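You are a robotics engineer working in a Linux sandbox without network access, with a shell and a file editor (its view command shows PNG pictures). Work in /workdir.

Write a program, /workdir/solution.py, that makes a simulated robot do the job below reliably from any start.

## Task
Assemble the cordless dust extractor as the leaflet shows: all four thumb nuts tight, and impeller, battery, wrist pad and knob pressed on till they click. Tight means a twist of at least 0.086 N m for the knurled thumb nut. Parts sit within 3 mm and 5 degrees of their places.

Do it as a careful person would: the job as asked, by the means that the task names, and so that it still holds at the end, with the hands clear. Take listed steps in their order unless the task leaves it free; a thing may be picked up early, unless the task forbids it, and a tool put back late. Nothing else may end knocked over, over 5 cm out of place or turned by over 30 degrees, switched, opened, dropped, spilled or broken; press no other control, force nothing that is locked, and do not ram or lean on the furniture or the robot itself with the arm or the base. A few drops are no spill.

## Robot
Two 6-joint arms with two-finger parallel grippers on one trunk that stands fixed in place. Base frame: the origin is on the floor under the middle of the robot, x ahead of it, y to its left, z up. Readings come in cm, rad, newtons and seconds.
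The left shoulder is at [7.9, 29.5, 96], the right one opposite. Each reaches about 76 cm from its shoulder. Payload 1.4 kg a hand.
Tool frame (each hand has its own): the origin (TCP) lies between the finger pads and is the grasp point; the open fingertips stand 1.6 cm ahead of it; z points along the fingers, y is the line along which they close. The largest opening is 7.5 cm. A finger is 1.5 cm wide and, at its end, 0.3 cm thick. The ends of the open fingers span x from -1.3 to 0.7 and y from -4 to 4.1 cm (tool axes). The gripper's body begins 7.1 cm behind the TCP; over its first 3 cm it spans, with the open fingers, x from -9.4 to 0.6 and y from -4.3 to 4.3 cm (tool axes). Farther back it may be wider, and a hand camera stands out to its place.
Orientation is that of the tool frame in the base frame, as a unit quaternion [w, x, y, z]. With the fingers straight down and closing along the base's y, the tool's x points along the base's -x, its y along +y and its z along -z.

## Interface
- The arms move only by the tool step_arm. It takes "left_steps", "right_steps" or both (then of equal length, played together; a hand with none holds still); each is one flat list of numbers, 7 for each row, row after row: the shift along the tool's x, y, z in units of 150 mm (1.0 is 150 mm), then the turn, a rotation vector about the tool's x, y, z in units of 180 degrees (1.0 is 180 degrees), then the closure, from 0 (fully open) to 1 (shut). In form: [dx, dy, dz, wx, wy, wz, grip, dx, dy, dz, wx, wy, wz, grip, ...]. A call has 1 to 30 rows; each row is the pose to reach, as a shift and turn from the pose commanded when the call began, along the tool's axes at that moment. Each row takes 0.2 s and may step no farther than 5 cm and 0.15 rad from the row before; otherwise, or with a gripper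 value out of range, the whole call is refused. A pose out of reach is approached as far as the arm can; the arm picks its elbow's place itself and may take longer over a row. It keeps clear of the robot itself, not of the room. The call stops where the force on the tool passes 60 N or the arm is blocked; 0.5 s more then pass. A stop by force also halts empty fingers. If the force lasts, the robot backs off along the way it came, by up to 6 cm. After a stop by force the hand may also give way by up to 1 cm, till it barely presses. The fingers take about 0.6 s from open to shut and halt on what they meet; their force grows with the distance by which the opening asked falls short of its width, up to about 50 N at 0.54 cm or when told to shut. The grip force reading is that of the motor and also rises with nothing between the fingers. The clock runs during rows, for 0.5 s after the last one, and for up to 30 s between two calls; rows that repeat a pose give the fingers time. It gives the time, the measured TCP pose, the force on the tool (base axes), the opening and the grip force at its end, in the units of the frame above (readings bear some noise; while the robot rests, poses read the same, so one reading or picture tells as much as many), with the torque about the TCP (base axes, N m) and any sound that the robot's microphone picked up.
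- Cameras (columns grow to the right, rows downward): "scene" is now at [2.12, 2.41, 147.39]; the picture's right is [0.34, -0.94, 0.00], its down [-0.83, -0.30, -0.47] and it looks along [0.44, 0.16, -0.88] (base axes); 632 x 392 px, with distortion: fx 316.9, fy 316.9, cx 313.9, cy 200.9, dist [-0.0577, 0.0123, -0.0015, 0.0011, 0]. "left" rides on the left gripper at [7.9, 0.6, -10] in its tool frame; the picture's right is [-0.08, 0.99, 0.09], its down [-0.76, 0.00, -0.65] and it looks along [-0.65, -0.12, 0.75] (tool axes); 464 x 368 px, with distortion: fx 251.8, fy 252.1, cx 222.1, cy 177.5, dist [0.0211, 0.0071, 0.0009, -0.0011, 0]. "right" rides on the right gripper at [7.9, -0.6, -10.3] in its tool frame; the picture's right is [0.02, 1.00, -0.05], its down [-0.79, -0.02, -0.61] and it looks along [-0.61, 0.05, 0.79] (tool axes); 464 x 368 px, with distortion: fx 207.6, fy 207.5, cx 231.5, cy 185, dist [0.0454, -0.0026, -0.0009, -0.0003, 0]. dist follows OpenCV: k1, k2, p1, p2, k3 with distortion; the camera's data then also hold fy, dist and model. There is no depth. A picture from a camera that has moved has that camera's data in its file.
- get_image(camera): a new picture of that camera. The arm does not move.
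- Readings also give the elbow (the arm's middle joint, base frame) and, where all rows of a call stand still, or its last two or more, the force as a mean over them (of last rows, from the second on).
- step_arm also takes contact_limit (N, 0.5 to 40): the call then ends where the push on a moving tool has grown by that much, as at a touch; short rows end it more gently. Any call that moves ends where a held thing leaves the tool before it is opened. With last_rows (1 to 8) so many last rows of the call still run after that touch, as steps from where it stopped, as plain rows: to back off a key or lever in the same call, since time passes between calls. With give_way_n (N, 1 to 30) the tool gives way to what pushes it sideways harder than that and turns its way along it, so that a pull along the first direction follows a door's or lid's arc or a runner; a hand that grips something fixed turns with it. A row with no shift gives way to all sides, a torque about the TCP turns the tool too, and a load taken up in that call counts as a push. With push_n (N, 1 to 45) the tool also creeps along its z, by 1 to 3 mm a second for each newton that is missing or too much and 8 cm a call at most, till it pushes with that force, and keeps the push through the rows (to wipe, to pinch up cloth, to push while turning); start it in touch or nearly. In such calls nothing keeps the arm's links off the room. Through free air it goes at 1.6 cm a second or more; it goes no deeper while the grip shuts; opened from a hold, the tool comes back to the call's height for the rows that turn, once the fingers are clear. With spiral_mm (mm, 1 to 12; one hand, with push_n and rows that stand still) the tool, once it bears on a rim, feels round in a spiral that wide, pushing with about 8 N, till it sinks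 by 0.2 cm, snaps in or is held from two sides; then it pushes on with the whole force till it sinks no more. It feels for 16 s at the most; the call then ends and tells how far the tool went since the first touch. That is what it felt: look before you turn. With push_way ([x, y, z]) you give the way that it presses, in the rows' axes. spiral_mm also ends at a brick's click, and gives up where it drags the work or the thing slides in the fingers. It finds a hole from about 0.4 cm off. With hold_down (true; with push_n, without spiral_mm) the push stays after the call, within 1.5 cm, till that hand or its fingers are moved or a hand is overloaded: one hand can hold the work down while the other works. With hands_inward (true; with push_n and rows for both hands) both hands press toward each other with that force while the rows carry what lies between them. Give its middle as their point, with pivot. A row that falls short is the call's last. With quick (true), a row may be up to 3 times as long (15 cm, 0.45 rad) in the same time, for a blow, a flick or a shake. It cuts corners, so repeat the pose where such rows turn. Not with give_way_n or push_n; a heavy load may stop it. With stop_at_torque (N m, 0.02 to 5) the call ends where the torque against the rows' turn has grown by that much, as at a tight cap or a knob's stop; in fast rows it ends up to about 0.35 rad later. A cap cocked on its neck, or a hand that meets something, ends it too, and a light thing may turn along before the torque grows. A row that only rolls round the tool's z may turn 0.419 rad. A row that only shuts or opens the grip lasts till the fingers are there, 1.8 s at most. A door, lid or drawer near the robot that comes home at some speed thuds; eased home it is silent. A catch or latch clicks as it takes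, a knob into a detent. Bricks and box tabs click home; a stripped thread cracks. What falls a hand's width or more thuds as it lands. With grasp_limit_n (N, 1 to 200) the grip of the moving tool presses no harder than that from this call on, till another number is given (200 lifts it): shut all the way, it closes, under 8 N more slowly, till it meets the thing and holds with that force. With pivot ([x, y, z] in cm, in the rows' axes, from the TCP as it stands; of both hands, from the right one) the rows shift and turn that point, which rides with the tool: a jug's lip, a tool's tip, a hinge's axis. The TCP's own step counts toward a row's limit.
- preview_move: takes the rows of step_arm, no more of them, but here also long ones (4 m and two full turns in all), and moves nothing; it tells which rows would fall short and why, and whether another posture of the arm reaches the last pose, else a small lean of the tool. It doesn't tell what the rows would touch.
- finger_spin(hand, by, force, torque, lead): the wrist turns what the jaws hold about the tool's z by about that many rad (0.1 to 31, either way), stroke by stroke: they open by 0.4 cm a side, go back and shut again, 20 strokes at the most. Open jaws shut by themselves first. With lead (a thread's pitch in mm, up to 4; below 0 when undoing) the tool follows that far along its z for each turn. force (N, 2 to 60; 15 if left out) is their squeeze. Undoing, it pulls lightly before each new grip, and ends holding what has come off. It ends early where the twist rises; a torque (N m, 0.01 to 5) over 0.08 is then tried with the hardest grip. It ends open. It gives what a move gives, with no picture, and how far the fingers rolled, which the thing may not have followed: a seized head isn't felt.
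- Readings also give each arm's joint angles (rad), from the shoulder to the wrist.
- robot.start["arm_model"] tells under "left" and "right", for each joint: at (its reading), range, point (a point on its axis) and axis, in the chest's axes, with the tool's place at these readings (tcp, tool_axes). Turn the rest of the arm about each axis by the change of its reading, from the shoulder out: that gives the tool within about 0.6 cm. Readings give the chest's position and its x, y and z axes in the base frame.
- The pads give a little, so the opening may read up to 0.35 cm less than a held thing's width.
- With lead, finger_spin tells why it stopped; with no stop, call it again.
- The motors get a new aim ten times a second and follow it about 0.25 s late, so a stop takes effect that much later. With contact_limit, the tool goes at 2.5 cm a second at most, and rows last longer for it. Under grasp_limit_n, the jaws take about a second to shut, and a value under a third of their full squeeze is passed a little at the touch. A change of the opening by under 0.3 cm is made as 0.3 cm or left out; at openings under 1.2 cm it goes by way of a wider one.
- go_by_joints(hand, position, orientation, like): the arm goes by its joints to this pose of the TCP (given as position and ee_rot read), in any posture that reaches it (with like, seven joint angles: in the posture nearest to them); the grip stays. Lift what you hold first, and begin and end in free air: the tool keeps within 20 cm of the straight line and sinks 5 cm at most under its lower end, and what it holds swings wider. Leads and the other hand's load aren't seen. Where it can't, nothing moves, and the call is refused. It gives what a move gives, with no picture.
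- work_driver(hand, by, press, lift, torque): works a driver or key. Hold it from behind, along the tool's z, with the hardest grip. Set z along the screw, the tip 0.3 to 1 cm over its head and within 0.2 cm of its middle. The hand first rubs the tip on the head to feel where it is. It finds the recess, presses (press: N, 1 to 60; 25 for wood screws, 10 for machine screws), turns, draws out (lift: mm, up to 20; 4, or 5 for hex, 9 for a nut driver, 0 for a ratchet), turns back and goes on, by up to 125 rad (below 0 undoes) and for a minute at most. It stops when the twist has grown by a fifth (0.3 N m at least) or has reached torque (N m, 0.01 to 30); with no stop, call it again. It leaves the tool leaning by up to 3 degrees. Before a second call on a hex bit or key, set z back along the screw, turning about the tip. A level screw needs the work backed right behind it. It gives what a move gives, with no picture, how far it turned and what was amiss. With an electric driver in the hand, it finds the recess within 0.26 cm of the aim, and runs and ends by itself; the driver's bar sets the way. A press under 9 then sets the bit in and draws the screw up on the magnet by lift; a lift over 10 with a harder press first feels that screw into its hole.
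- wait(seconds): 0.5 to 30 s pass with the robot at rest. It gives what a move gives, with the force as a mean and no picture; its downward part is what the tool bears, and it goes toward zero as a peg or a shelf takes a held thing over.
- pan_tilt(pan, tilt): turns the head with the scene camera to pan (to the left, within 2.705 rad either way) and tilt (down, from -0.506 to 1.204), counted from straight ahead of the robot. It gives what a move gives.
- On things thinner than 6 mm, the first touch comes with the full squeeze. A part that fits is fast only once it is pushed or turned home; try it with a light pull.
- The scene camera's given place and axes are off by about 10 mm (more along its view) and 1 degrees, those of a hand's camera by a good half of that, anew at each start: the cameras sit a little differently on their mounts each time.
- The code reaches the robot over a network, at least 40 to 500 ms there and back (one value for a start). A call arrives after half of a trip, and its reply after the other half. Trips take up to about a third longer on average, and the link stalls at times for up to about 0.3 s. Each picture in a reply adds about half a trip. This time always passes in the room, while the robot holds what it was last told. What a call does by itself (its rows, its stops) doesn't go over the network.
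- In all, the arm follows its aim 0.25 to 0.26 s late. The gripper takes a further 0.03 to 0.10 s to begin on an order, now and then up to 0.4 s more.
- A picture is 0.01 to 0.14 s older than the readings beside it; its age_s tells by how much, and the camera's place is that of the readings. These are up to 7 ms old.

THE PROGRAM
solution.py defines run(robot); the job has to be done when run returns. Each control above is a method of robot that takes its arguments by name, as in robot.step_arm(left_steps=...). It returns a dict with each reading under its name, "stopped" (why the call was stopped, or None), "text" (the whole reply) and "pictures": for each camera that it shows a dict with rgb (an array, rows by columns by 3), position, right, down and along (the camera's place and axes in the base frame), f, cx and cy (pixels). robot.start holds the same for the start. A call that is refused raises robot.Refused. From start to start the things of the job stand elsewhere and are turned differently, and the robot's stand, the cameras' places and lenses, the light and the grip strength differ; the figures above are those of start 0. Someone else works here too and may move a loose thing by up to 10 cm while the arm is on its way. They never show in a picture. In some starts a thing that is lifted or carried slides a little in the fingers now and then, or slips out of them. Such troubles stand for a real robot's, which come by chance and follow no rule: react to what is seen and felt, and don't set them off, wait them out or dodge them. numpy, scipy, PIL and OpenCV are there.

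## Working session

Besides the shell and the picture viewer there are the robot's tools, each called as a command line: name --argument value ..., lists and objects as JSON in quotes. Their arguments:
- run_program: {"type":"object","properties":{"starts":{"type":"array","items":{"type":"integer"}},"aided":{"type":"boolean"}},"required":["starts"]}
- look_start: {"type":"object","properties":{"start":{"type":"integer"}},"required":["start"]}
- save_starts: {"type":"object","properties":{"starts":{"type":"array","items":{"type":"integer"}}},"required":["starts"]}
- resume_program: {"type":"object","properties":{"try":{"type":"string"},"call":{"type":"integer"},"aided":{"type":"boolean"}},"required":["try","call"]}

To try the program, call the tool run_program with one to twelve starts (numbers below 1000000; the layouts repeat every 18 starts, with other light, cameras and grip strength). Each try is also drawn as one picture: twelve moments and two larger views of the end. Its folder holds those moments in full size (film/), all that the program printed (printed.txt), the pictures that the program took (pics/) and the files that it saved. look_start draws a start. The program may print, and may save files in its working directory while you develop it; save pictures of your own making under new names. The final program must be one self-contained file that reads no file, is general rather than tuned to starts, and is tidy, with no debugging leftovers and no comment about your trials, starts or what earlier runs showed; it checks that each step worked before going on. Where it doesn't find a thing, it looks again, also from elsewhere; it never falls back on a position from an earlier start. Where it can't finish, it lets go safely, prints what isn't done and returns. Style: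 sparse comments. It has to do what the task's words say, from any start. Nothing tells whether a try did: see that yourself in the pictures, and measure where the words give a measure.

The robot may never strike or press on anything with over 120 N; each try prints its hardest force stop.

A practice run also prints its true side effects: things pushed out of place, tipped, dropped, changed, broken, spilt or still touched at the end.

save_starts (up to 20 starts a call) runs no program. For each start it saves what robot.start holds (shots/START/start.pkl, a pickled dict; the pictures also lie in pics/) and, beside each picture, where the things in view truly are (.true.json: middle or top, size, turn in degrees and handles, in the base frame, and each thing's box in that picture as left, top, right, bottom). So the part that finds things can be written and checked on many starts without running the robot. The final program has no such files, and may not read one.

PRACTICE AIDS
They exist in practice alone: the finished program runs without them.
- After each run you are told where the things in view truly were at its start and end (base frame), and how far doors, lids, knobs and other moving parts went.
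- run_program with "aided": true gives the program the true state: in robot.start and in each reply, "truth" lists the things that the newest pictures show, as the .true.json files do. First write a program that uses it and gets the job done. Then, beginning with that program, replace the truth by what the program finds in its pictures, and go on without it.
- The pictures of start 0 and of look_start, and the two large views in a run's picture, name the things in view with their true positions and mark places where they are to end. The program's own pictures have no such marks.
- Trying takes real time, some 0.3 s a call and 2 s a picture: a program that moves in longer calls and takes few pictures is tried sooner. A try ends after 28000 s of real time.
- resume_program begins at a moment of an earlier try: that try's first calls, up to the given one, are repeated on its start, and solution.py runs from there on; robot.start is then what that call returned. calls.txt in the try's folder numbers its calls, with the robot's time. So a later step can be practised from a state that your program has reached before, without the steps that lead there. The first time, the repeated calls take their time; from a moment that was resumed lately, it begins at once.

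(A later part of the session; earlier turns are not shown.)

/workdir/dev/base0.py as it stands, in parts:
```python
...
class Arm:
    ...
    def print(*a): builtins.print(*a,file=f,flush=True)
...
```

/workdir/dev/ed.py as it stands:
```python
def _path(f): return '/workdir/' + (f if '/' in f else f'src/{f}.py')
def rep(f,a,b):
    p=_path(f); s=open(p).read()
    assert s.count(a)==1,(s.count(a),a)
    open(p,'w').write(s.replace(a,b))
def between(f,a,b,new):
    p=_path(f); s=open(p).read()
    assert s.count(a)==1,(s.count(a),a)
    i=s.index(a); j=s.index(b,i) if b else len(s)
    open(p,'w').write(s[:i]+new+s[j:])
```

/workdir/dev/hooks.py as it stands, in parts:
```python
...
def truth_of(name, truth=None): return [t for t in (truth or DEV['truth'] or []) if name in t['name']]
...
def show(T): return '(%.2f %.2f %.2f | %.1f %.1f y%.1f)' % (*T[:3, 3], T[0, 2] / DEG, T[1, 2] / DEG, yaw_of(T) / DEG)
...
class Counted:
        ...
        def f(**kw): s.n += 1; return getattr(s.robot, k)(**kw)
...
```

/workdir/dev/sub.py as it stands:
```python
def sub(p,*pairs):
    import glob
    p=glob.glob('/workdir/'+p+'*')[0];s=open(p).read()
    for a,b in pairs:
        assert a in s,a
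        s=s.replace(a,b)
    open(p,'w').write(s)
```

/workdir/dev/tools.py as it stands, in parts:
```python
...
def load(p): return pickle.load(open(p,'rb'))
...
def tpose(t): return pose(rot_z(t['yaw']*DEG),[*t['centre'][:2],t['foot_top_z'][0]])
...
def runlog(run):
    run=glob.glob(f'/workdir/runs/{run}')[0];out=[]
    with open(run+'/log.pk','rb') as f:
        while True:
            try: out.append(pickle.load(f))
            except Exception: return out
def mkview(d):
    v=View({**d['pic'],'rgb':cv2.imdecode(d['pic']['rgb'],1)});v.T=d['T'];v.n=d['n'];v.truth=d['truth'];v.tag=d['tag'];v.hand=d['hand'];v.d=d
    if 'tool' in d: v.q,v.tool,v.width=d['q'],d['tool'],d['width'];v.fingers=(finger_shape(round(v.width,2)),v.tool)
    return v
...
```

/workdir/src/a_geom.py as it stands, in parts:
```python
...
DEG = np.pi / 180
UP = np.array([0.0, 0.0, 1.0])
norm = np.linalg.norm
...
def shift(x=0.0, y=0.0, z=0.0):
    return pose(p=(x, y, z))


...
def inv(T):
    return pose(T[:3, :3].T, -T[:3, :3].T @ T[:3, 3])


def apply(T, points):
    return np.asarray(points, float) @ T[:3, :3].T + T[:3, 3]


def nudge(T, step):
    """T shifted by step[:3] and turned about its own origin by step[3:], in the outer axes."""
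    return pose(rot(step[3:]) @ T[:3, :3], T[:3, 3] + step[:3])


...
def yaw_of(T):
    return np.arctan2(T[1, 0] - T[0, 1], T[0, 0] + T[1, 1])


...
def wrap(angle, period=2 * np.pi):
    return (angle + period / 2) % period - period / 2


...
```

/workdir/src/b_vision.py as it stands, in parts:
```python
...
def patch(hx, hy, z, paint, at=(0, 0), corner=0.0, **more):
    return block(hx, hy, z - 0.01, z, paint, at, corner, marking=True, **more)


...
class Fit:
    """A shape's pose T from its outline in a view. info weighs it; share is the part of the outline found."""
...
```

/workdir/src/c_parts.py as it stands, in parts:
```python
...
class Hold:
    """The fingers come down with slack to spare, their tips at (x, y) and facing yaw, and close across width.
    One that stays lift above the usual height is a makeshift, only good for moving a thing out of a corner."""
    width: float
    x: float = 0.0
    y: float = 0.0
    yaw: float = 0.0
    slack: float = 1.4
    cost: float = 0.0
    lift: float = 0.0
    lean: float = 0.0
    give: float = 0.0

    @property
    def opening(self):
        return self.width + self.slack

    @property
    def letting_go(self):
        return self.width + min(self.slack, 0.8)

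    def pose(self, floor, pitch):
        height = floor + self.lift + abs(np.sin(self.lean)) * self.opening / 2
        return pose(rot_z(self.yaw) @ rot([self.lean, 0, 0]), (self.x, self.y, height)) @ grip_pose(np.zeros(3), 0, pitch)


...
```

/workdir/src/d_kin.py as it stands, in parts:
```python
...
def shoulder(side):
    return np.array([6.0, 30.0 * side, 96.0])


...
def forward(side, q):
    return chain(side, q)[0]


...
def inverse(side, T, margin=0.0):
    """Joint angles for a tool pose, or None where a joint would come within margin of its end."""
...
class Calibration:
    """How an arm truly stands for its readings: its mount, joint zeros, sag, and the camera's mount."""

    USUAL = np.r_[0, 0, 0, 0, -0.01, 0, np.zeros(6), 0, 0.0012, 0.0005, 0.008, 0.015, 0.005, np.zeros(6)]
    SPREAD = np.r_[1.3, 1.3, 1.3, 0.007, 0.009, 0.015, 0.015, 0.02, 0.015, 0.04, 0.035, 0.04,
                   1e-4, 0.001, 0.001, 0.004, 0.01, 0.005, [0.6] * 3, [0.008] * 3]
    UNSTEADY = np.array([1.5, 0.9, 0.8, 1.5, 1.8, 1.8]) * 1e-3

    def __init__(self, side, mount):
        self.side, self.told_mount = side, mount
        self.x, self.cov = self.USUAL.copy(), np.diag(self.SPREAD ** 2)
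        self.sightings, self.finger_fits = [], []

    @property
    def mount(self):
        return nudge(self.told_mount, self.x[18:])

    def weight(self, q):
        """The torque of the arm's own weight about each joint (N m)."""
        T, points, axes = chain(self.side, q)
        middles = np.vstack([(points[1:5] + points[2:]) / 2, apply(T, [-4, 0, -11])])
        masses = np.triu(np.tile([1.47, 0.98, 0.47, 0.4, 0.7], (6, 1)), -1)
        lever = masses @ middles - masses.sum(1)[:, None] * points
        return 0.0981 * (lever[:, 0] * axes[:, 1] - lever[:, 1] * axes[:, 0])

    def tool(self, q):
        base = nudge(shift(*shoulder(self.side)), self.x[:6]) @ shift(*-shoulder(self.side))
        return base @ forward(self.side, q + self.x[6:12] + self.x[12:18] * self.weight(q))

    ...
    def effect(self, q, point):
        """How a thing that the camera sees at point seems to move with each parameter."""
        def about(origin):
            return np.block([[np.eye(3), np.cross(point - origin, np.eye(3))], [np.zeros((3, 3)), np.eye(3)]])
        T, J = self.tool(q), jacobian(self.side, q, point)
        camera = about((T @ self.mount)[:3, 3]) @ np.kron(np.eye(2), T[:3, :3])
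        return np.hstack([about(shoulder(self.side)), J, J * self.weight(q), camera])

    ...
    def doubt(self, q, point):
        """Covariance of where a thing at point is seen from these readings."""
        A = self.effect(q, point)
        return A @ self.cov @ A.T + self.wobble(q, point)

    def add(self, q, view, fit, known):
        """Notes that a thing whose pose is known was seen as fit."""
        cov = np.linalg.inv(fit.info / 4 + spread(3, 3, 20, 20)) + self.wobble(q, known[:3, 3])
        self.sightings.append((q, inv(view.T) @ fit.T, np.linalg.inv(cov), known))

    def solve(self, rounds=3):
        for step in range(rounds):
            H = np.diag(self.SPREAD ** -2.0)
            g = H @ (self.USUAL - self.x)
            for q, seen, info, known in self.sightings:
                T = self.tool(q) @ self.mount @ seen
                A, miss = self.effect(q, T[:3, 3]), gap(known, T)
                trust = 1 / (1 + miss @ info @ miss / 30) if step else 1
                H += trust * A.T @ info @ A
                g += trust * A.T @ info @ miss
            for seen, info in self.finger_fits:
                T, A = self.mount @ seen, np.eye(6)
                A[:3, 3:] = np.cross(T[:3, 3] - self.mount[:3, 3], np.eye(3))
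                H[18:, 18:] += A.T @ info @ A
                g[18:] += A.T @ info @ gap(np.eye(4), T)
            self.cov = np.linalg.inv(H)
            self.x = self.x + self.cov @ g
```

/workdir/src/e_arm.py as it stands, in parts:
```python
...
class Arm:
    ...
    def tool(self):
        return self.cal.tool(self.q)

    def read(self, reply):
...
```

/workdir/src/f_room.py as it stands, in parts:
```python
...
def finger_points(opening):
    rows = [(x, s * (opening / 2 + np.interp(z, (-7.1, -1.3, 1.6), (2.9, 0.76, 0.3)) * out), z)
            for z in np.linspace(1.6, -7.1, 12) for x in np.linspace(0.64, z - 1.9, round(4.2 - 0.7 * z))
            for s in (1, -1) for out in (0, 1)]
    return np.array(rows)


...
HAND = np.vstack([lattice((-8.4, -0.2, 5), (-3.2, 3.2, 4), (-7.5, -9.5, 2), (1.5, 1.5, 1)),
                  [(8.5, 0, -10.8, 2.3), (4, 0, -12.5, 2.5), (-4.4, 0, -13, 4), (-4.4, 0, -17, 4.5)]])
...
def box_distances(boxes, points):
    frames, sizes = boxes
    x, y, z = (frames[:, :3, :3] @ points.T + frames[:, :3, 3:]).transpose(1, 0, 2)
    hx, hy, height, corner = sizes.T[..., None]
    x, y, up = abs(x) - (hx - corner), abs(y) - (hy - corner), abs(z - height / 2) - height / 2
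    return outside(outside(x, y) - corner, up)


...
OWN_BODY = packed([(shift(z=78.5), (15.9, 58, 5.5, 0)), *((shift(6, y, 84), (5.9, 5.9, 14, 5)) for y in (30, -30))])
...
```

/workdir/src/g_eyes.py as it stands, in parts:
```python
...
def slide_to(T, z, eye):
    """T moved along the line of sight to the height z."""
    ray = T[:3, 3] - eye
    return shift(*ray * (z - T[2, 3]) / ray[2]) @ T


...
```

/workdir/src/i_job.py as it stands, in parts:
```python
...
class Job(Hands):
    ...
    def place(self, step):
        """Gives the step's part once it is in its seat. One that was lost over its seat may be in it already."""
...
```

```bash
cd /workdir && for s in 56 59 63 68; do grep -m1 -B6 '!!' runs/029_start$s/out.txt | grep -E 'PICK|travel|!!|line_up' | sed "s/out of reach, approached as far as the arm can//" | cut -c1-330 | tail -3; done; python3 - <<'E'
exec(open('/workdir/dev/tools.py').read())
for s in (56,59,63,68):
    L=[d for d in runlog(f'029_start{s}') if d['kind']=='reply']
    k=[i for i,d in enumerate(L) if any('out of reach' in x for x in d['r'])][0]
    for d in L[k-1:k+3 if s==63 else k+1]:
        side=1 if d['hand']=='left' else -1; o=[]
        for q in (d['aim'],d['motor']):
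            T=forward(side,q); o+=[show(T),'%.1f %.1f'%((box_distances(OWN_BODY,apply(T,HAND[:,:3]))-HAND[:,3]).min(),box_distances(OWN_BODY,apply(T,finger_points(3))).min())]
        print(s,round(d['clock']),d['aim'],*o)
E
```

```text
 555.3   line_up [-0.5 -0.0 0.0 mm | 0.6 0.9 -0.2] height 0.97 elbow 1.14
 567.4   !! left None {'heard': 'snap'}
 474.2   line_up [0.2 0.4 -0.0 mm | 0.6 0.5 -0.5] height 0.91 elbow 1.3
 491.3   !! left None {'heard': 'snap'}
 343.9   line_up [0.4 -0.3 0.0 mm | -0.1 0.3 -0.3] height 0.86 elbow 1.26
 361.6   !! left None {'heard': 'snap'}
 265.0 travel left (29.87 26.95 78.29 | 23.4 -6.2 y-14.7) short 0.0 ends 1.37 0.79
 271.0   line_up [47.1 -7.6 0.0 mm | -1.8 -12.9 -0.3] height 2.85 elbow 2.58
 272.6   !! left None {'left hand ': "row 1 (row 1: the arm would meet the robot's body; short by 1.3 cm and 0.07 rad)"}
56 1589 [ 1.02  0.69  1.16  1.14  1.43 -1.14] (31.26 8.27 90.82 | -2.7 11.3 y82.2) 16.1 14.4 (31.44 7.90 89.73 | -2.8 9.5 y90.1) 15.3 14.1
56 1593 [ 1.15  0.8   1.46  0.82  1.26 -1.86] (24.09 12.81 79.00 | -14.6 10.2 y116.8) 2.8 2.6 (24.79 13.14 80.73 | -13.4 11.2 y106.9) 4.4 3.9
59 1057 [ 0.9   0.2   2.1   0.92  1.39 -1.94] (24.87 -7.79 85.42 | -10.9 2.9 y167.8) 9.1 6.5 (25.23 -7.86 86.03 | -9.9 3.1 y164.1) 9.6 7.0
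59 1059 [ 0.91  0.37  2.23  0.62  1.39 -1.92] (24.44 -7.91 78.19 | -11.0 2.8 y169.4) 1.9 1.9 (24.99 -7.71 79.92 | -10.0 2.9 y165.6) 3.6 3.2
63 484 [0.6  0.91 0.93 1.37 1.82 1.9 ] (45.43 -2.98 86.87 | 4.8 -13.8 y-67.6) 26.3 26.3 (44.92 -3.14 84.77 | 3.0 -15.1 y-83.3) 25.4 25.4
63 508 [-0.22  0.52  2.39  0.77  1.44  0.25] (17.18 -29.17 78.22 | -26.9 13.6 y-25.0) 1.8 -0.1 (17.85 -29.12 79.07 | -26.0 14.6 y-30.0) 2.2 0.2
63 509 [-0.22  0.49  2.37  0.81  1.42  0.24] (17.85 -29.12 79.07 | -26.0 14.6 y-30.0) 2.2 0.2 (17.88 -29.15 79.03 | -25.9 14.5 y-29.8) 2.2 0.2
63 511 [-0.22  0.49  2.37  0.81  1.42  0.24] (17.88 -29.15 79.03 | -25.9 14.5 y-29.8) 2.2 0.2 (17.77 -29.16 78.98 | -26.0 14.2 y-28.8) 2.1 0.1
68 271 [ 0.1   0.21  2.63 -0.01  1.55 -0.16] (29.61 27.97 75.95 | 17.3 -3.1 y-5.4) 0.3 9.9 (28.66 28.20 77.27 | 13.4 -1.5 y1.1) 0.5 9.5
68 273 [ 0.12  0.22  2.62 -0.02  1.54 -0.11] (30.00 27.12 75.92 | 17.8 -3.7 y-9.9) 0.6 10.3 (28.64 28.20 77.28 | 13.4 -1.5 y1.1) 0.5 9.4
```

```bash
cd /workdir && grep -h 'out of reach, appr' runs/029_*/out.txt runs/02[23]_*/out.txt | grep '!!' | sed "s/ hand out of reach, approached as far as the arm can//" | cut -c1-200 | head -12; python3 - <<'E'
exec(open('/workdir/dev/tools.py').read())
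shape=[patch(16.4,58,6.8,'dark',step=.5,keep=lambda x,y,z:(x>16)&(abs(y)<18))]
for run in sorted(glob.glob('runs/029_*')+glob.glob('runs/023_*')):
    cp=load(sorted(glob.glob(run+'/cp_s*'))[0]); L=runlog(run[5:]); v=mkview([d for d in L if d['kind']=='view'][0])
    C=[t['T'] for n,t in cp['things'] if n=='chassis'][0]; t=tpose(truth_of('chassis',v.truth)[0]); xs=[a[1]['x'][:6] for a in cp['arms']]
    T0=shift(*np.mean(xs,0)[:3]+79*UP); f=Fit(v,shape,T0,np.diag([1,100,100,1e5,1e5,1e3]),(),(8,5,3,2))
    print(run[-7:],'true off',C[:3,3]-t[:3,3],'L',xs[0][:3].round(1),'R',xs[1][:3].round(1),'mean x %.2f'%np.mean(xs,0)[0],'seen %.2f yaw %.1f sh %.2f'%(f.T[0,3],yaw_of(f.T)/DEG,f.share),'yaw %.1f'%(wrap(yaw_of(C)-yaw_of(t),2*np.pi)/DEG))
E
```

```text
1592.8   !! right None {'right': "row 15 (row 15: the arm would meet the robot's body; short by 0.3 cm and 0.0 rad)"}
1058.9   !! right None {'right': "row 4 (row 4: the arm would meet the robot's body; short by 0.8 cm and 0.0 rad)"}
 508.3   !! right None {'right': "row 29 (row 29: the arm would meet the robot's body; short by 0.6 cm and 0.017 rad)"}
 511.4   !! right None {'right': "row 1 (row 1: the arm would meet the robot's body; short by 2.0 cm and 0.017 rad)"}
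 514.4   !! right None {'right': "row 1 (row 1: the arm would meet the robot's body; short by 2.3 cm and 0.017 rad)"}
 517.4   !! right None {'right': "row 1 (row 1: the arm would meet the robot's body; short by 2.1 cm and 0.017 rad)"}
 272.6   !! left None {'left': "row 1 (row 1: the arm would meet the robot's body; short by 1.3 cm and 0.07 rad)"}
 191.1   !! right None {'right': "row 4 (row 4: the arm would meet the robot's body; short by 0.5 cm and 0.0 rad)"}
 121.6   !! right None {'right': "row 4 (row 4: the arm would meet the robot's body; short by 2.2 cm and 0.035 rad)"}
 124.5   !! right None {'right': "row 1 (row 1: the arm would meet the robot's body; short by 0.4 cm and 0.0 rad)"}
 144.8   !! left None {'left': "row 18 (row 18: the arm would meet the robot's body; short by 0.8 cm and 0.087 rad)"}
start36 true off [0.32 0.91 1.02] L [-0.3  1.   0.7] R [0.5 1.5 0.3] mean x 0.09 seen 0.22 yaw -1.7 sh 0.31 yaw 0.2
start37 true off [ 1.22  1.39 -0.18] L [ 0.8  0.7 -0.4] R [ 1.7  1.8 -0.5] mean x 1.25 seen 0.82 yaw -0.2 sh 0.15 yaw 0.0
start39 true off [ 0.67 -0.65 -0.81] L [-0.3  0.1 -1.1] R [ 1.8  0.1 -1.6] mean x 0.74 seen 0.71 yaw 0.2 sh 0.33 yaw -0.8
start40 true off [ 1.05  1.14 -0.74] L [ 2.4  0.8 -0.8] R [ 0.1  1.  -0.7] mean x 1.24 seen 0.88 yaw -0.1 sh 0.99 yaw 0.0
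start45 true off [ 1.12  0.74 -0.73] L [-0.1  0.2 -0.9] R [ 1.2  0.6 -0.6] mean x 0.56 seen 0.93 yaw 0.1 sh 1.00 yaw -0.1
start46 true off [ 1.07  1.01 -0.81] L [ 1.3  0.3 -1.1] R [ 1.6  0.9 -0.7] mean x 1.45 seen 1.22 yaw 0.3 sh 0.01 yaw 0.4
start48 true off [ 0.1  -0.27  1.72] L [ 0.7 -0.5  1.6] R [-0.7 -0.   1.4] mean x 0.01 seen -0.10 yaw 0.3 sh 1.00 yaw 0.1
start52 true off [-0.94  0.05  1.79] L [-0.6  0.1  1.5] R [-0.7 -0.3  1.5] mean x -0.63 seen -1.47 yaw -0.1 sh 0.08 yaw -0.1
start55 true off [1.72 0.02 0.33] L [ 1.4 -0.8  0.1] R [2.2 0.3 0.2] mean x 1.82 seen 1.03 yaw 0.1 sh 0.44 yaw 0.2
start56 true off [ 1.66  0.69 -1.04] L [ 0.   0.1 -0.9] R [ 2.3  0.5 -1.7] mean x 1.16 seen 1.43 yaw 0.0 sh 0.39 yaw 0.5
start58 true off [ 0.98 -0.46  0.16] L [ 2.5 -0.6  0.2] R [-0.2 -0.4  0.2] mean x 1.14 seen 1.21 yaw 1.7 sh 0.49 yaw -0.3
start59 true off [0.87 0.13 0.3 ] L [-0.3 -0.5  0.1] R [1.4 0.2 0.1] mean x 0.58 seen 0.95 yaw -1.3 sh 1.00 yaw 0.8
start62 true off [0.71 0.29 0.29] L [1.  0.3 0.3] R [0.2 0.2 0.2] mean x 0.59 seen 1.02 yaw 1.8 sh 0.31 yaw 0.4
start63 true off [ 0.62  1.4  -0.96] L [-0.6  0.7 -1. ] R [ 0.8  1.2 -1.2] mean x 0.10 seen 0.42 yaw 0.7 sh 1.00 yaw 0.3
start66 true off [-0.14  0.73  0.69] L [0.2 0.2 0.6] R [-0.9  0.7  0.5] mean x -0.35 seen -0.40 yaw 0.9 sh 1.00 yaw 0.6
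start67 true off [ 2.11  0.83 -2.58] L [ 2.7  0.5 -2.7] R [ 0.6 -0.1 -2.8] mean x 1.67 seen 1.96 yaw 0.3 sh 0.92 yaw 0.1
start68 true off [-0.27 -0.33  0.48] L [-2.5 -0.3  1.3] R [-0.9  0.1 -0.2] mean x -1.71 seen -0.28 yaw 0.0 sh 0.53 yaw 0.1
start70 true off [ 0.48  0.54 -0.27] L [ 0.8  0.6 -0.4] R [ 0.5  0.3 -0.5] mean x 0.68 seen 0.68 yaw 1.1 sh 0.19 yaw -0.2
```

```bash
cd /workdir && cp -r src snaps/src_1540 && python3 - <<'E'
exec(open('/workdir/dev/ed.py').read())
rep('d_kin','''    """How an arm truly stands for its readings: its mount, joint zeros, sag, and the camera's mount."""
''','''    """How an arm truly stands for its readings: the trunk's place, joint zeros, sag, and the camera's mount."""
''')
rep('d_kin','''        self.x, self.cov = self.USUAL.copy(), np.diag(self.SPREAD ** 2)
''','''        self.x, self.cov = self.USUAL.copy(), np.diag(self.SPREAD ** 2)
        self.usual, self.prior = self.USUAL.copy(), np.diag(self.SPREAD ** -2.0)
''')
rep('d_kin','''    def weight(self, q):''','''    @property
    def trunk(self):
        return nudge(shift(*shoulder(0)), self.x[:6]) @ shift(*-shoulder(0))

    def share_trunk(self, other, faith=1.0):
        """Takes over what the other arm has learnt of the trunk's place."""
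        self.usual[:6], self.prior[:6, :6] = other.x[:6], faith * np.linalg.inv(other.cov[:6, :6])
        self.solve()

    def weight(self, q):''')
rep('d_kin','''        base = nudge(shift(*shoulder(self.side)), self.x[:6]) @ shift(*-shoulder(self.side))
        return base @ forward''','''        return self.trunk @ forward''')
rep('d_kin','''        base = nudge(shift(*shoulder(self.side)), self.x[:6]) @ shift(*-shoulder(self.side))
        true = inverse(self.side, inv(base) @ T, -0.11)''','''        true = inverse(self.side, inv(self.trunk) @ T, -0.11)''')
rep('d_kin',"about(shoulder(self.side)), J","about(shoulder(0)), J")
E
grep -n "doubt(" src/*.py; cat > /tmp/cal2.py <<'E'
exec(open('/workdir/dev/tools.py').read())
import sys
if not os.path.exists('/tmp/caldata.pkl'):
    D=[]
    for run in sorted(glob.glob('runs/029_*')+glob.glob('runs/023_*')):
        cp=load(sorted(glob.glob(run+'/cp_s*'))[0]); L=runlog(run[5:]); V={d['n']:d for d in L if d['kind']=='view'}; F=[]
        for d in L:
            if d['kind']=='fit' and 'q' in V[d['n']] and ((abs(d['miss'])<.9)&(d['trust']>.2)).mean()>.8 and len(d['miss'])>40 and (V[d['n']]['tag'].startswith('pick') ):
                v=V[d['n']]; F.append((v['hand'],v['q'],inv(v['T'])@d['T'],d['name'],truth_of(d['name'],v['truth'] or [{'name':''}])))
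        D.append((run[-2:],cp,F,V[0]['truth']))
    pickle.dump(D,open('/tmp/caldata.pkl','wb'))
tot={0:[],1:[]}
for run,cp,F,tr in load('/tmp/caldata.pkl'):
    C=[t['T'] for n,t in cp['things'] if n=='chassis'][0]; out=[]
    for shared in (0,1):
        cals={}
        for (u,c,h) in cp['arms'][::-1]:
            k=Calibration(c['side'],c['told_mount'])
            if shared and cals: k.share_trunk(cals['right'])
            k.sightings,k.finger_fits=c['sightings'],c['finger_fits']; k.solve(); k.solve(); cals[u['hand']]=k
        if shared: cals['right'].share_trunk(cals['left'],100)
        A=[];B=[];O=[]
        for hand,q,seen,name,ts in F:
            if not ts: continue
            cam=cals[hand].tool(q)@cals[hand].mount; T=cam@seen; off=C[:3,3]-tpose(truth_of('chassis',tr)[0])[:3,3]
            t=min(ts,key=lambda t:norm(tpose(t)[:3,3]+off-T[:3,3]))
            if t['tilt']>1 or norm(tpose(t)[:3,3]+off-T[:3,3])>3: continue
            p=tpose(t)[:3,3]+off; A.append(slide_to(T,p[2],cam[:3,3])[:2,3]-p[:2]); B.append((p-C[:3,3])[1::-1]*[-1,1])
        A,B=np.array(A),np.array(B); a=(A*B).sum()/(B*B).sum(); e=norm(A-a*B,axis=1)*10; tot[shared]+=list(e)
        out.append('rms %.1f max %.1f'%(np.sqrt((e**2).mean()),e.max()))
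    p=tpose(truth_of('chassis',tr)[0])[:3,3]
    print(run,*out,'trunk err at chassis',(apply(cals['left'].trunk,p)-C[:3,3]).round(2),len(cals['left'].sightings),len(cals['right'].sightings))
print([np.percentile(t,[50,90,99]) for t in tot.values()])
E
python3 /tmp/cal2.py
```

```text
src/d_kin.py:128:    def doubt(self, q, point):
36 rms 1.8 max 3.1 rms 1.8 max 3.1 trunk err at chassis [-0.27  0.42  0.09] 7 7
37 rms 1.6 max 2.5 rms 1.6 max 2.5 trunk err at chassis [-0.23 -0.7   0.23] 6 7
39 rms 4.6 max 7.0 rms 4.6 max 7.0 trunk err at chassis [-1.17  0.18  0.27] 6 6
40 rms 0.5 max 0.7 rms 0.5 max 0.7 trunk err at chassis [ 1.4  -0.56  0.27] 7 7
45 rms 2.6 max 4.5 rms 2.6 max 4.5 trunk err at chassis [-0.92 -0.44  0.28] 7 7
46 rms 5.0 max 9.8 rms 5.0 max 9.8 trunk err at chassis [ 0.3  -0.92  0.22] 6 6
48 rms 1.3 max 1.9 rms 1.3 max 1.9 trunk err at chassis [ 0.63 -0.35  0.11] 7 7
52 rms 1.9 max 3.6 rms 1.9 max 3.6 trunk err at chassis [0.61 0.08 0.17] 6 6
55 rms 1.7 max 4.0 rms 1.7 max 4.0 trunk err at chassis [-0.14 -0.91  0.2 ] 6 7
56 rms 2.0 max 4.3 rms 2.0 max 4.3 trunk err at chassis [-1.61 -0.68  0.27] 6 6
58 rms 1.5 max 2.1 rms 1.5 max 2.1 trunk err at chassis [ 1.43 -0.43  0.23] 7 7
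59 rms 1.7 max 3.7 rms 1.7 max 3.7 trunk err at chassis [-0.95 -0.52  0.06] 7 7
62 rms 2.6 max 4.9 rms 2.6 max 4.9 trunk err at chassis [0.53 0.09 0.21] 6 7
63 rms 1.3 max 2.4 rms 1.3 max 2.4 trunk err at chassis [-0.89 -0.54  0.44] 7 7
66 rms 2.8 max 5.4 rms 2.8 max 5.4 trunk err at chassis [ 0.47 -0.49  0.15] 7 7
67 rms 2.0 max 3.7 rms 2.0 max 3.7 trunk err at chassis [ 0.7  -0.5   0.11] 7 6
68 rms 2.9 max 6.2 rms 2.9 max 6.2 trunk err at chassis [-1.92  0.49  1.  ] 7 7
70 rms 1.4 max 2.1 rms 1.4 max 2.1 trunk err at chassis [0.51 0.02 0.39] 6 6
[array([1.55, 3.66, 6.87]), array([1.55, 3.66, 6.89])]
```

```bash
cd /workdir && python3 - <<'E'
exec(open('/workdir/dev/ed.py').read())
rep('d_kin','''            H = np.diag(self.SPREAD ** -2.0)
            g = H @ (self.USUAL - self.x)''','''            H, g = self.prior.copy(), self.prior @ (self.usual - self.x)''')
between('d_kin',"    def doubt(self, q, point):","    def add(self",'')
E
python3 /tmp/cal2.py
```

```text
36 rms 1.8 max 3.1 rms 1.7 max 2.8 trunk err at chassis [0.29 0.62 0.47] 7 7
37 rms 1.6 max 2.5 rms 1.7 max 2.8 trunk err at chassis [0.74 0.32 0.42] 6 7
39 rms 4.6 max 7.0 rms 5.2 max 8.7 trunk err at chassis [0.56 1.91 0.29] 6 6
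40 rms 0.5 max 0.7 rms 1.5 max 2.0 trunk err at chassis [ 0.65 -1.31  0.23] 7 7
45 rms 2.6 max 4.5 rms 2.3 max 3.6 trunk err at chassis [-0.06  0.27  0.65] 7 7
46 rms 5.0 max 9.8 rms 5.6 max 10.7 trunk err at chassis [ 0.83 -0.12  0.5 ] 6 6
48 rms 1.3 max 1.9 rms 1.1 max 1.7 trunk err at chassis [ 0.39 -0.75  0.25] 7 7
52 rms 1.9 max 3.6 rms 2.0 max 3.7 trunk err at chassis [ 0.49 -0.31  0.43] 6 6
55 rms 1.7 max 4.0 rms 3.1 max 6.2 trunk err at chassis [0.74 0.05 0.52] 6 7
56 rms 2.0 max 4.3 rms 2.3 max 4.5 trunk err at chassis [-0.27  0.92  0.04] 6 6
58 rms 1.5 max 2.1 rms 1.9 max 3.2 trunk err at chassis [ 0.6  -1.25  0.23] 7 7
59 rms 1.7 max 3.7 rms 2.9 max 6.2 trunk err at chassis [0.23 0.43 0.18] 7 7
62 rms 2.6 max 4.9 rms 2.9 max 4.8 trunk err at chassis [-0.28 -0.43  0.13] 6 7
63 rms 1.3 max 2.4 rms 1.3 max 2.7 trunk err at chassis [-0.04  0.28  0.59] 7 7
66 rms 2.8 max 5.4 rms 2.1 max 4.7 trunk err at chassis [ 0.22 -0.84  0.25] 7 7
67 rms 2.0 max 3.7 rms 1.4 max 2.4 trunk err at chassis [ 0.05 -1.49 -0.11] 7 6
68 rms 2.9 max 6.2 rms 2.9 max 6.3 trunk err at chassis [-1.24  0.77  0.72] 7 7
70 rms 1.4 max 2.1 rms 1.5 max 2.2 trunk err at chassis [ 0.41 -0.26  0.38] 6 6
[array([1.55, 3.66, 6.87]), array([1.96, 4.2 , 8.05])]
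```

```bash
cd /workdir && cp snaps/src_1540/d_kin.py src/ && python3 - <<'E'
exec(open('/workdir/dev/ed.py').read())
between('d_kin',"    def doubt(self, q, point):","    def add(self",'')
rep('d_kin','''    def weight(self, q):''','''    @property
    def base(self):
        return nudge(shift(*shoulder(self.side)), self.x[:6]) @ shift(*-shoulder(self.side))

    def weight(self, q):''')
rep('d_kin','''        base = nudge(shift(*shoulder(self.side)), self.x[:6]) @ shift(*-shoulder(self.side))
        return base @ forward''','''        return self.base @ forward''')
rep('d_kin','''        base = nudge(shift(*shoulder(self.side)), self.x[:6]) @ shift(*-shoulder(self.side))
        true = inverse(self.side, inv(base) @ T, -0.11)''','''        true = inverse(self.side, inv(self.base) @ T, -0.11)''')
E
dev/track 029_start70 hood 0 400 .3 90; dev/track 029_start70 battery 0 400 .3 90;  dev/lg 029_start70 70 380 "STEP|PICK|DRAG|TROUBLE|loose|stock|dipped|gripped" | cut -c1-130
```

```text
7 0  [55.9, 37.0, 79.3] y -149.0 t 5
269 52 pick stud [54.2, 38.0, 79.3] y -155.0 t 5
272 53 pick stud [52.8, 38.7, 79.3] y -165.0 t 5
7 0  [37.7, 32.2, 76.3] y 146.0 t 0
269 52 pick stud [35.2, 32.3, 76.3] y 147.0 t 0
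272 53 pick stud [32.8, 31.9, 76.3] y 149.0 t 0
 77.5 STEP 0 damper real 132
 77.5 PICK stud left (50.74 1.25 75.03 | 0 0.0 y87.8) pitch 25.0 0.0
 101.6 dipped [-0.2 -0.1 0.8 | -0.3 -0.1 0.1]
 104.1 gripped 0.36 24.3 [0.1 0.1 0 | 0 0 0.0]
 106.6 DRAG [3.58 6.18] [-5.8 1.55 0. ] (54.39 -1.68 75.03 | 0.1 0.1 y89.8) [-0.6 1.1 -0.3 | 0.5 0.4 0.3]
 109.2 DRAG [3.58 6.18] [-4.24 4.24 0. ] (52.40 0.22 75.01 | 0.1 0 y88.6) [-1.5 2.7 -1.2 | 0.6 0.6 -0.3]
 111.8 DRAG [3.58 6.18] [-2.83 2.83 0. ] (50.27 2.00 75.01 | 0 0 y86.3) [-2.6 2.9 -2.0 | 0.8 0.9 -0.6]
 114.2 DRAG [3.58 6.18] [-1.41 1.41 0. ] (48.29 3.51 75.03 | 0.1 -0.1 y83.8) [-4.4 3.8 -2.5 | 0.8 1.0 -0.0]
 118.5 PICK damper right (43.42 -15.55 75.03 | 0 0 y-0.1) pitch 20.01 0.0
 131.5 loose 26 damper (0.8, 61, '[-2.0 2.1 -0.9 | 0 0 0.0]')
 134.4 loose 27 damper (0.88, 67, '[0.2 0 0.5 | 0 0 0.0]')
 136.2 dipped [-1.2 -0.1 -0.2 | -0.1 0.2 0.0]
 138.2 gripped 1.18 9.0 [0.6 0.2 0.2 | 0 -0.1 0.0]
 161.5 STEP 1 damper real 281
 161.5 PICK damper left (49.57 25.53 75.03 | 0 0 y0.0) pitch 15.0 0.0
 175.2 loose 32 damper (0.84, 62, '[-1.9 -0.6 -1.4 | 0 0.0 0.0]')
 177.0 loose 33 damper (0.76, 58, '[0 0.8 1.0 | 0 0 -0.0]')
 178.8 dipped [-0.6 -0.1 0.6 | 0.1 -0.3 -0.0]
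 180.8 gripped 1.16 8.1 [0.2 0 0.4 | 0 -0.1 -0.0]
 215.2 STEP 2 damper real 361
 215.2 PICK damper left (36.82 7.57 75.03 | 0 0 y0.0) pitch 20.01 0.0
 221.4 loose 42 damper (0.78, 59, '[-1.9 -0.2 -1.5 | 0 0.0 0.0]')
 226.4 loose 43 damper (0.82, 62, '[0.3 0.8 1.2 | 0 0 -0.0]')
 229.8 loose 44 damper (0.7, 53, '[-0.7 0.4 0.6 | 0 0 -0.0]')
 231.7 dipped [-0.6 -0.5 1.1 | 0.2 0.1 0.3]
 233.7 gripped 1.12 9.1 [0.0 0 0.0 | 0 0.0 0.0]
 255.6 STEP 3 damper real 419
 255.6 PICK stud left (42.51 7.62 75.09 | -0.1 0.1 y83.4) pitch 15.09 0.0
 264.1 dipped [0 -0.2 1.2 | -0.1 0 -0.1]
 266.6 gripped 0.36 24.9 [0.0 0 0.0 | 0 0.0 0.0]
 269.0 DRAG [3.58 6.18] [-3.86 1.04 0. ] (46.20 3.92 75.00 | 0.1 0 y84.8) [2.9 -2.6 0.2 | -0.6 -0.5 0.1]
 271.5 DRAG [3.58 6.18] [-2. 0. 0.] (44.57 3.80 75.02 | 0.1 0 y86.1) [2.8 -2.5 0.1 | -0.8 -0.8 0.0]
 276.1 PICK damper left (36.28 27.74 75.03 | 0 0.0 y0.1) pitch 9.98 0.0
 282.5 loose 55 damper (0.43, 31, '[-6.7 3.4 -6.6 | 0 0 -0.0]')
 282.5 TROUBLE the damper is not where it was
 289.8 stock chassis 0.5 298 [-5.7 0.9 -0.2 | 0.1 0.3 -3.1]
 289.8 stock impeller 0.96 141 [0.7 -0.7 0 | 0 0 0.5]
 289.8 stock fan frame 0.86 289 [1.0 -1.0 0.1 | 0 -0.1 -0.2]
 289.8 stock wrist pad 0.96 231 [0.8 -0.6 0 | 0 0 0.2]
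 289.8 stock hood 0.29 124 [6.8 5.3 0.1 | -0.1 0 -2.3]
 289.8 stock filter 0.98 363 [0.7 -0.9 -0.1 | 0 0.1 0.3]
 289.8 stock grille 0.76 284 [0.0 -0.3 0 | 0 0 -0.2]
 289.8 stock battery 0.91 177 [0.8 -0.9 0 | 0 -0.1 -0.1]
 301.1 PICK damper left (31.79 26.80 74.13 | 0 0 y0.1) pitch 20.02 0.0
 306.8 loose 59 damper (0.67, 51, '[1.6 6.9 6.3 | 0 0 -0.0]')
 306.8 TROUBLE the damper needs another hold
 313.7 stock chassis 0.96 575 [-0.1 0.2 -0.1 | -0.1 -0.1 0.0]
 313.7 stock impeller 0.97 142 [0.6 -0.5 0 | 0 0 0.5]
 313.7 stock fan frame 0.87 292 [0.8 -0.8 0.1 | 0 -0.1 -0.1]
 313.7 stock wrist pad 0.96 231 [0.8 -0.4 0 | 0 0 0.3]
 313.7 stock hood 0.8 364 [-0.6 0.3 0.1 | 0.3 0.4 0.2]
 313.7 stock filter 0.98 363 [0.9 -0.7 -0.1 | 0 0.1 0.3]
 313.7 stock grille 0.77 288 [0.2 -0.2 0.1 | 0 0 -0.1]
 313.7 stock battery 0.9 175 [0.6 -0.8 0 | 0 -0.1 -0.2]
 313.7 PICK damper left (32.73 27.74 74.13 | 0 0 y0.1) pitch 0.03 2.1
 335.4 loose 61 damper (0.64, 46, '[-4.9 -3.9 -0.5 | 0 0 0.0]')
 337.2 loose 62 damper (0.69, 50, '[-0.8 0.4 2.9 | 0 0.0 0.0]')
 343.9 loose 63 damper (0.47, 34, '[0.3 -0.2 0.8 | 0 0 0.0]')
 343.9 TROUBLE the damper is not where it was
 351.0 stock chassis 0.96 576 [-0.2 0.2 -0.1 | -0.1 0 -0.0]
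 351.0 stock impeller 0.95 141 [0.7 -0.4 0 | 0 0 0.8]
 351.0 stock fan frame 0.85 288 [0.9 -0.9 0.1 | 0 -0.1 -0.2]
 351.0 stock wrist pad 0.97 232 [0.7 -0.4 0 | 0 0 0.0]
 351.0 stock hood 0.8 366 [-0.6 0.3 0.1 | 0.4 0.5 0.2]
 351.0 stock filter 0.97 361 [0.7 -0.8 -0.1 | 0 0.1 0.2]
 351.0 stock grille 0.75 282 [0.1 -0.4 0.1 | 0 0 -0.2]
 351.0 stock battery 0.93 181 [0.5 -0.8 0 | 0 0 -0.3]
 361.0 PICK damper left (31.92 26.75 74.13 | 0 0 y-0.0) pitch 20.0 0.0
 367.8 loose 67 damper (0.63, 48, '[4.7 4.6 4.6 | 0 0 -0.0]')
 375.9 loose 68 damper (0.62, 47, '[-0.3 -0.2 0.6 | 0 0.0 0.0]')
 377.7 dipped [3.4 -0.6 4.5 | -0.3 -1.3 0.0]
 379.7 gripped 0 38.0 [0.4 0.2 0.3 | 0.1 -0.1 0.0]
 379.7 TROUBLE the fingers missed the damper
```

```bash
cd /workdir && ls && wc -l src/*.py && cat dev/build.sh && cat dev/only.py && cat dev/full.py && cat dev/hooks.py
```

```text
dev
pics
runs
shots
snaps
solution.py
src
start0
v
   100 src/a_geom.py
   290 src/b_vision.py
   211 src/c_parts.py
   145 src/d_kin.py
   224 src/e_arm.py
   186 src/f_room.py
   292 src/g_eyes.py
   399 src/h_hands.py
   398 src/i_job.py
    14 src/z_main.py
  2259 total
#!/bin/bash
# usage: build.sh [experiment.py]   (dev build)   |  build.sh final
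cd /workdir
if [ "$1" = final ]; then cat src/[a-z]_*.py | grep -v '#dev$' > solution.py
else cat src/[a-z]_*.py dev/hooks.py "$@" > solution.py; fi
python3 -c "exec(open('/workdir/solution.py').read())" && wc -l solution.py
DEV["loose nuts"] = 1; LIMIT = 4500
def run(robot):
    DEV['patience'] = 3; first = 0; t0 = time.time()
    try:
        if robot.start['clock'] > 1:
            q = np.r_[robot.start['left_joint angles'], robot.start['right_joint angles']][[0, 1, 3, 4, 5, 6, 7, 8, 10, 11, 12, 13]]
            import glob
            far = lambda p: abs(np.concatenate([a[0]['motor'] for a in pickle.load(open(p, 'rb'))['arms']]) - q).max()
            p = min(sorted(glob.glob('/workdir/runs/*/cp_s*.pkl'))[::-1], key=far); say('restore', p, far(p))
            H = restore(robot, Job, p[len('/workdir/runs/'):-4]); first = int(p.split('cp_s')[1][:2])
        else:
            H = Job(Counted(robot)); H.get_ready()
        for k in [k for k in ONLY if k >= first]:
            checkpoint(H, 's%02d' % k); say('STEP', k, STEPS[k].kind.name, 'real', int(time.time() - t0)); DEV['deadline'] = min(time.time() + 1200, t0 + LIMIT)
            try: H.do(STEPS[k])
            except Exception as e:
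                say('FAILED', k, e, '' if isinstance(e, Trouble) else traceback.format_exc()); print('failed', k, e)
                if DEV['tag'] != 'tighten': return
                DEV['deadline'] = t0 + LIMIT; H.recover()
        H.park(); H.overview(); say('FINAL', *[s.kind.name[-4:] + true_rel(s.kind.name, s.seat)[4:] for s in STEPS], 'real', int(time.time() - t0))
    except Exception: say('CRASH', traceback.format_exc()); print('crash')
LIMIT = 5400
ONLY = range(16)
import sys, pickle, time, os, builtins, traceback
np.set_printoptions(suppress=True, linewidth=220, precision=2)
DEV = dict(n=0, clock=0., truth=None, out=None, log=None, tag='')
USUAL_KEYS = ('clock', 'position', 'ee_rot', 'wrist_force', 'wrist_torque', 'grip_width', 'grasp_force', 'joint angles', 'elbow', 'chest', 'head pan', 'stopped', 'text', 'pictures', 'truth', 'mean', 'allow a turn', 'stops so far')
def say(*a):
    if DEV['out'] is None: DEV['out'] = open('out.txt', 'w')
    builtins.print('%6.1f' % DEV['clock'], *[round(float(x), 2) if isinstance(x, (float, np.floating)) else x for x in a], file=DEV['out'], flush=True)
def keep(kind, **d):
    if DEV['log'] is None: DEV['log'] = open('log.pk', 'wb')
    pickle.dump(dict(kind=kind, clock=DEV['clock'], tag=DEV['tag'], **d), DEV['log']); DEV['log'].flush()
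def dev_reply(arm, r):
    DEV['clock'] = r['clock']
    if time.time() > DEV.get('deadline', 1e99): raise SystemError('dev deadline')
    odd = {k: v for k, v in r.items() if not any(u in k for u in USUAL_KEYS)}
    if odd or r['stopped']: say('  !!', arm.hand, r['stopped'], odd)
    keep('reply', hand=arm.hand, aim=arm.aim, motor=arm.motor, q=arm.q, tool=arm.tool, r={k: v for k, v in r.items() if k not in ('truth', 'pictures')})
def dev_view(arm, view, r):
    view.n = DEV['n']; DEV['n'] += 1; DEV['truth'] = view.truth = r.get('truth')
    name = arm.hand if arm else 'scene'
    pic = dict(r['pictures'][name]); pic['rgb'] = cv2.imencode('.png', pic['rgb'])[1]
    keep('view', n=view.n, hand=name, pic=pic, T=view.T, truth=view.truth, **(dict(q=view.q, tool=view.tool, width=view.width, x=arm.cal.x, told=arm.cal.told_mount, creep=gap(view.given, forward(arm.side, arm.motor) @ arm.cal.told_mount)) if arm else {}))
def truth_of(name, truth=None): return [t for t in (truth or DEV['truth'] or []) if name in t['name']]
def tpose(t): return pose(rot_z(t['yaw'] * DEG), [*t['centre'][:2], t['foot_top_z'][0]])
def show(T): return '(%.2f %.2f %.2f | %.1f %.1f y%.1f)' % (*T[:3, 3], T[0, 2] / DEG, T[1, 2] / DEG, yaw_of(T) / DEG)
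def showgap(e): return '[%.1f %.1f %.1f mm | %.1f %.1f %.1f]' % (*e[:3] * 10, *e[3:] / DEG)
def dev_fit(view, kind, fit):
    if fit and hasattr(fit, 'points'): keep('fit', n=view.n, name=kind.name, T=fit.T, points=fit.points, miss=fit.miss, trust=fit.trust)
class Counted:
    def __init__(s, robot, n=0): s.robot, s.n, s.start, s.Refused = robot, n, robot.start, robot.Refused
    def __getattr__(s, k):
        def f(**kw): s.n += 1; return getattr(s.robot, k)(**kw)
        return f
def true_rel(name, near=None):
    c = truth_of('chassis'); ts = truth_of(name)
    if not c or not ts: return ''
    C = tpose(c[0]); t = min(ts, key=lambda t: norm(apply(inv(C), t['centre'])[:2] - near[:2, 3])); T = inv(C) @ tpose(t)
    return 'TRUE(%.1f %.1f %.1f mm y%.0f t%d)' % (*(T[:3, 3] - near[:3, 3]) * 10, yaw_of(T) / DEG, t['tilt'])
def dev_where(H, arm, seat):
    if not DEV['truth']: return ''
    H.look(arm); return true_rel(arm.held.kind.name, seat)
def checkpoint(H, name):
    plain = lambda o, *no: {k: v for k, v in vars(o).items() if k not in no}
    d = dict(active=H.active and H.active.hand, last={k.name: v for k, v in H.last_seen.items()}, n=H.robot.n, views=DEV['n'], board=H.board.T, things=[(t.kind.name, plain(t, 'kind', 'hold')) for t in H.things], rest={k: v for k, v in vars(H).items() if isinstance(v, (np.ndarray, float, int, str))},
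             arms=[(plain(a, 'robot', 'cal', 'held', 'reply', 'sounds', 'first_view'), plain(a.cal), H.things.index(a.held) if a.held else None) for a in H.arms])
    pickle.dump(d, open(f'cp_{name}.pkl', 'wb')); say('CHECKPOINT', name, 'call', H.robot.n)
def restore(robot, cls, path):
    d = pickle.load(open('/workdir/runs/' + path + '.pkl', 'rb')); H = cls(Counted(robot, d['n'])); DEV['n'] = d['views']; vars(H).update(d['rest'])
    kinds = {k.name: k for k in globals().values() if isinstance(k, Kind)}
    H.things = [Thing(kinds[n], v['T']) for n, v in d['things']]
    for t, (n, v) in zip(H.things, d['things']): vars(t).update(v)
    H.board = Thing(BOARD, d['board']); H.chassis = [t for t in H.things if t.kind is CHASSIS][0]
    for a, (u, c, h) in zip(H.arms, d['arms']): vars(a).update(u); vars(a.cal).update(c); a.held = None if h is None else H.things[h]
    H.active = {a.hand: a for a in H.arms}.get(d.get('active')); H.last_seen = {kinds[k]: v for k, v in d.get('last', {}).items()}; H.chassis.seat = np.eye(4)
    return H
```

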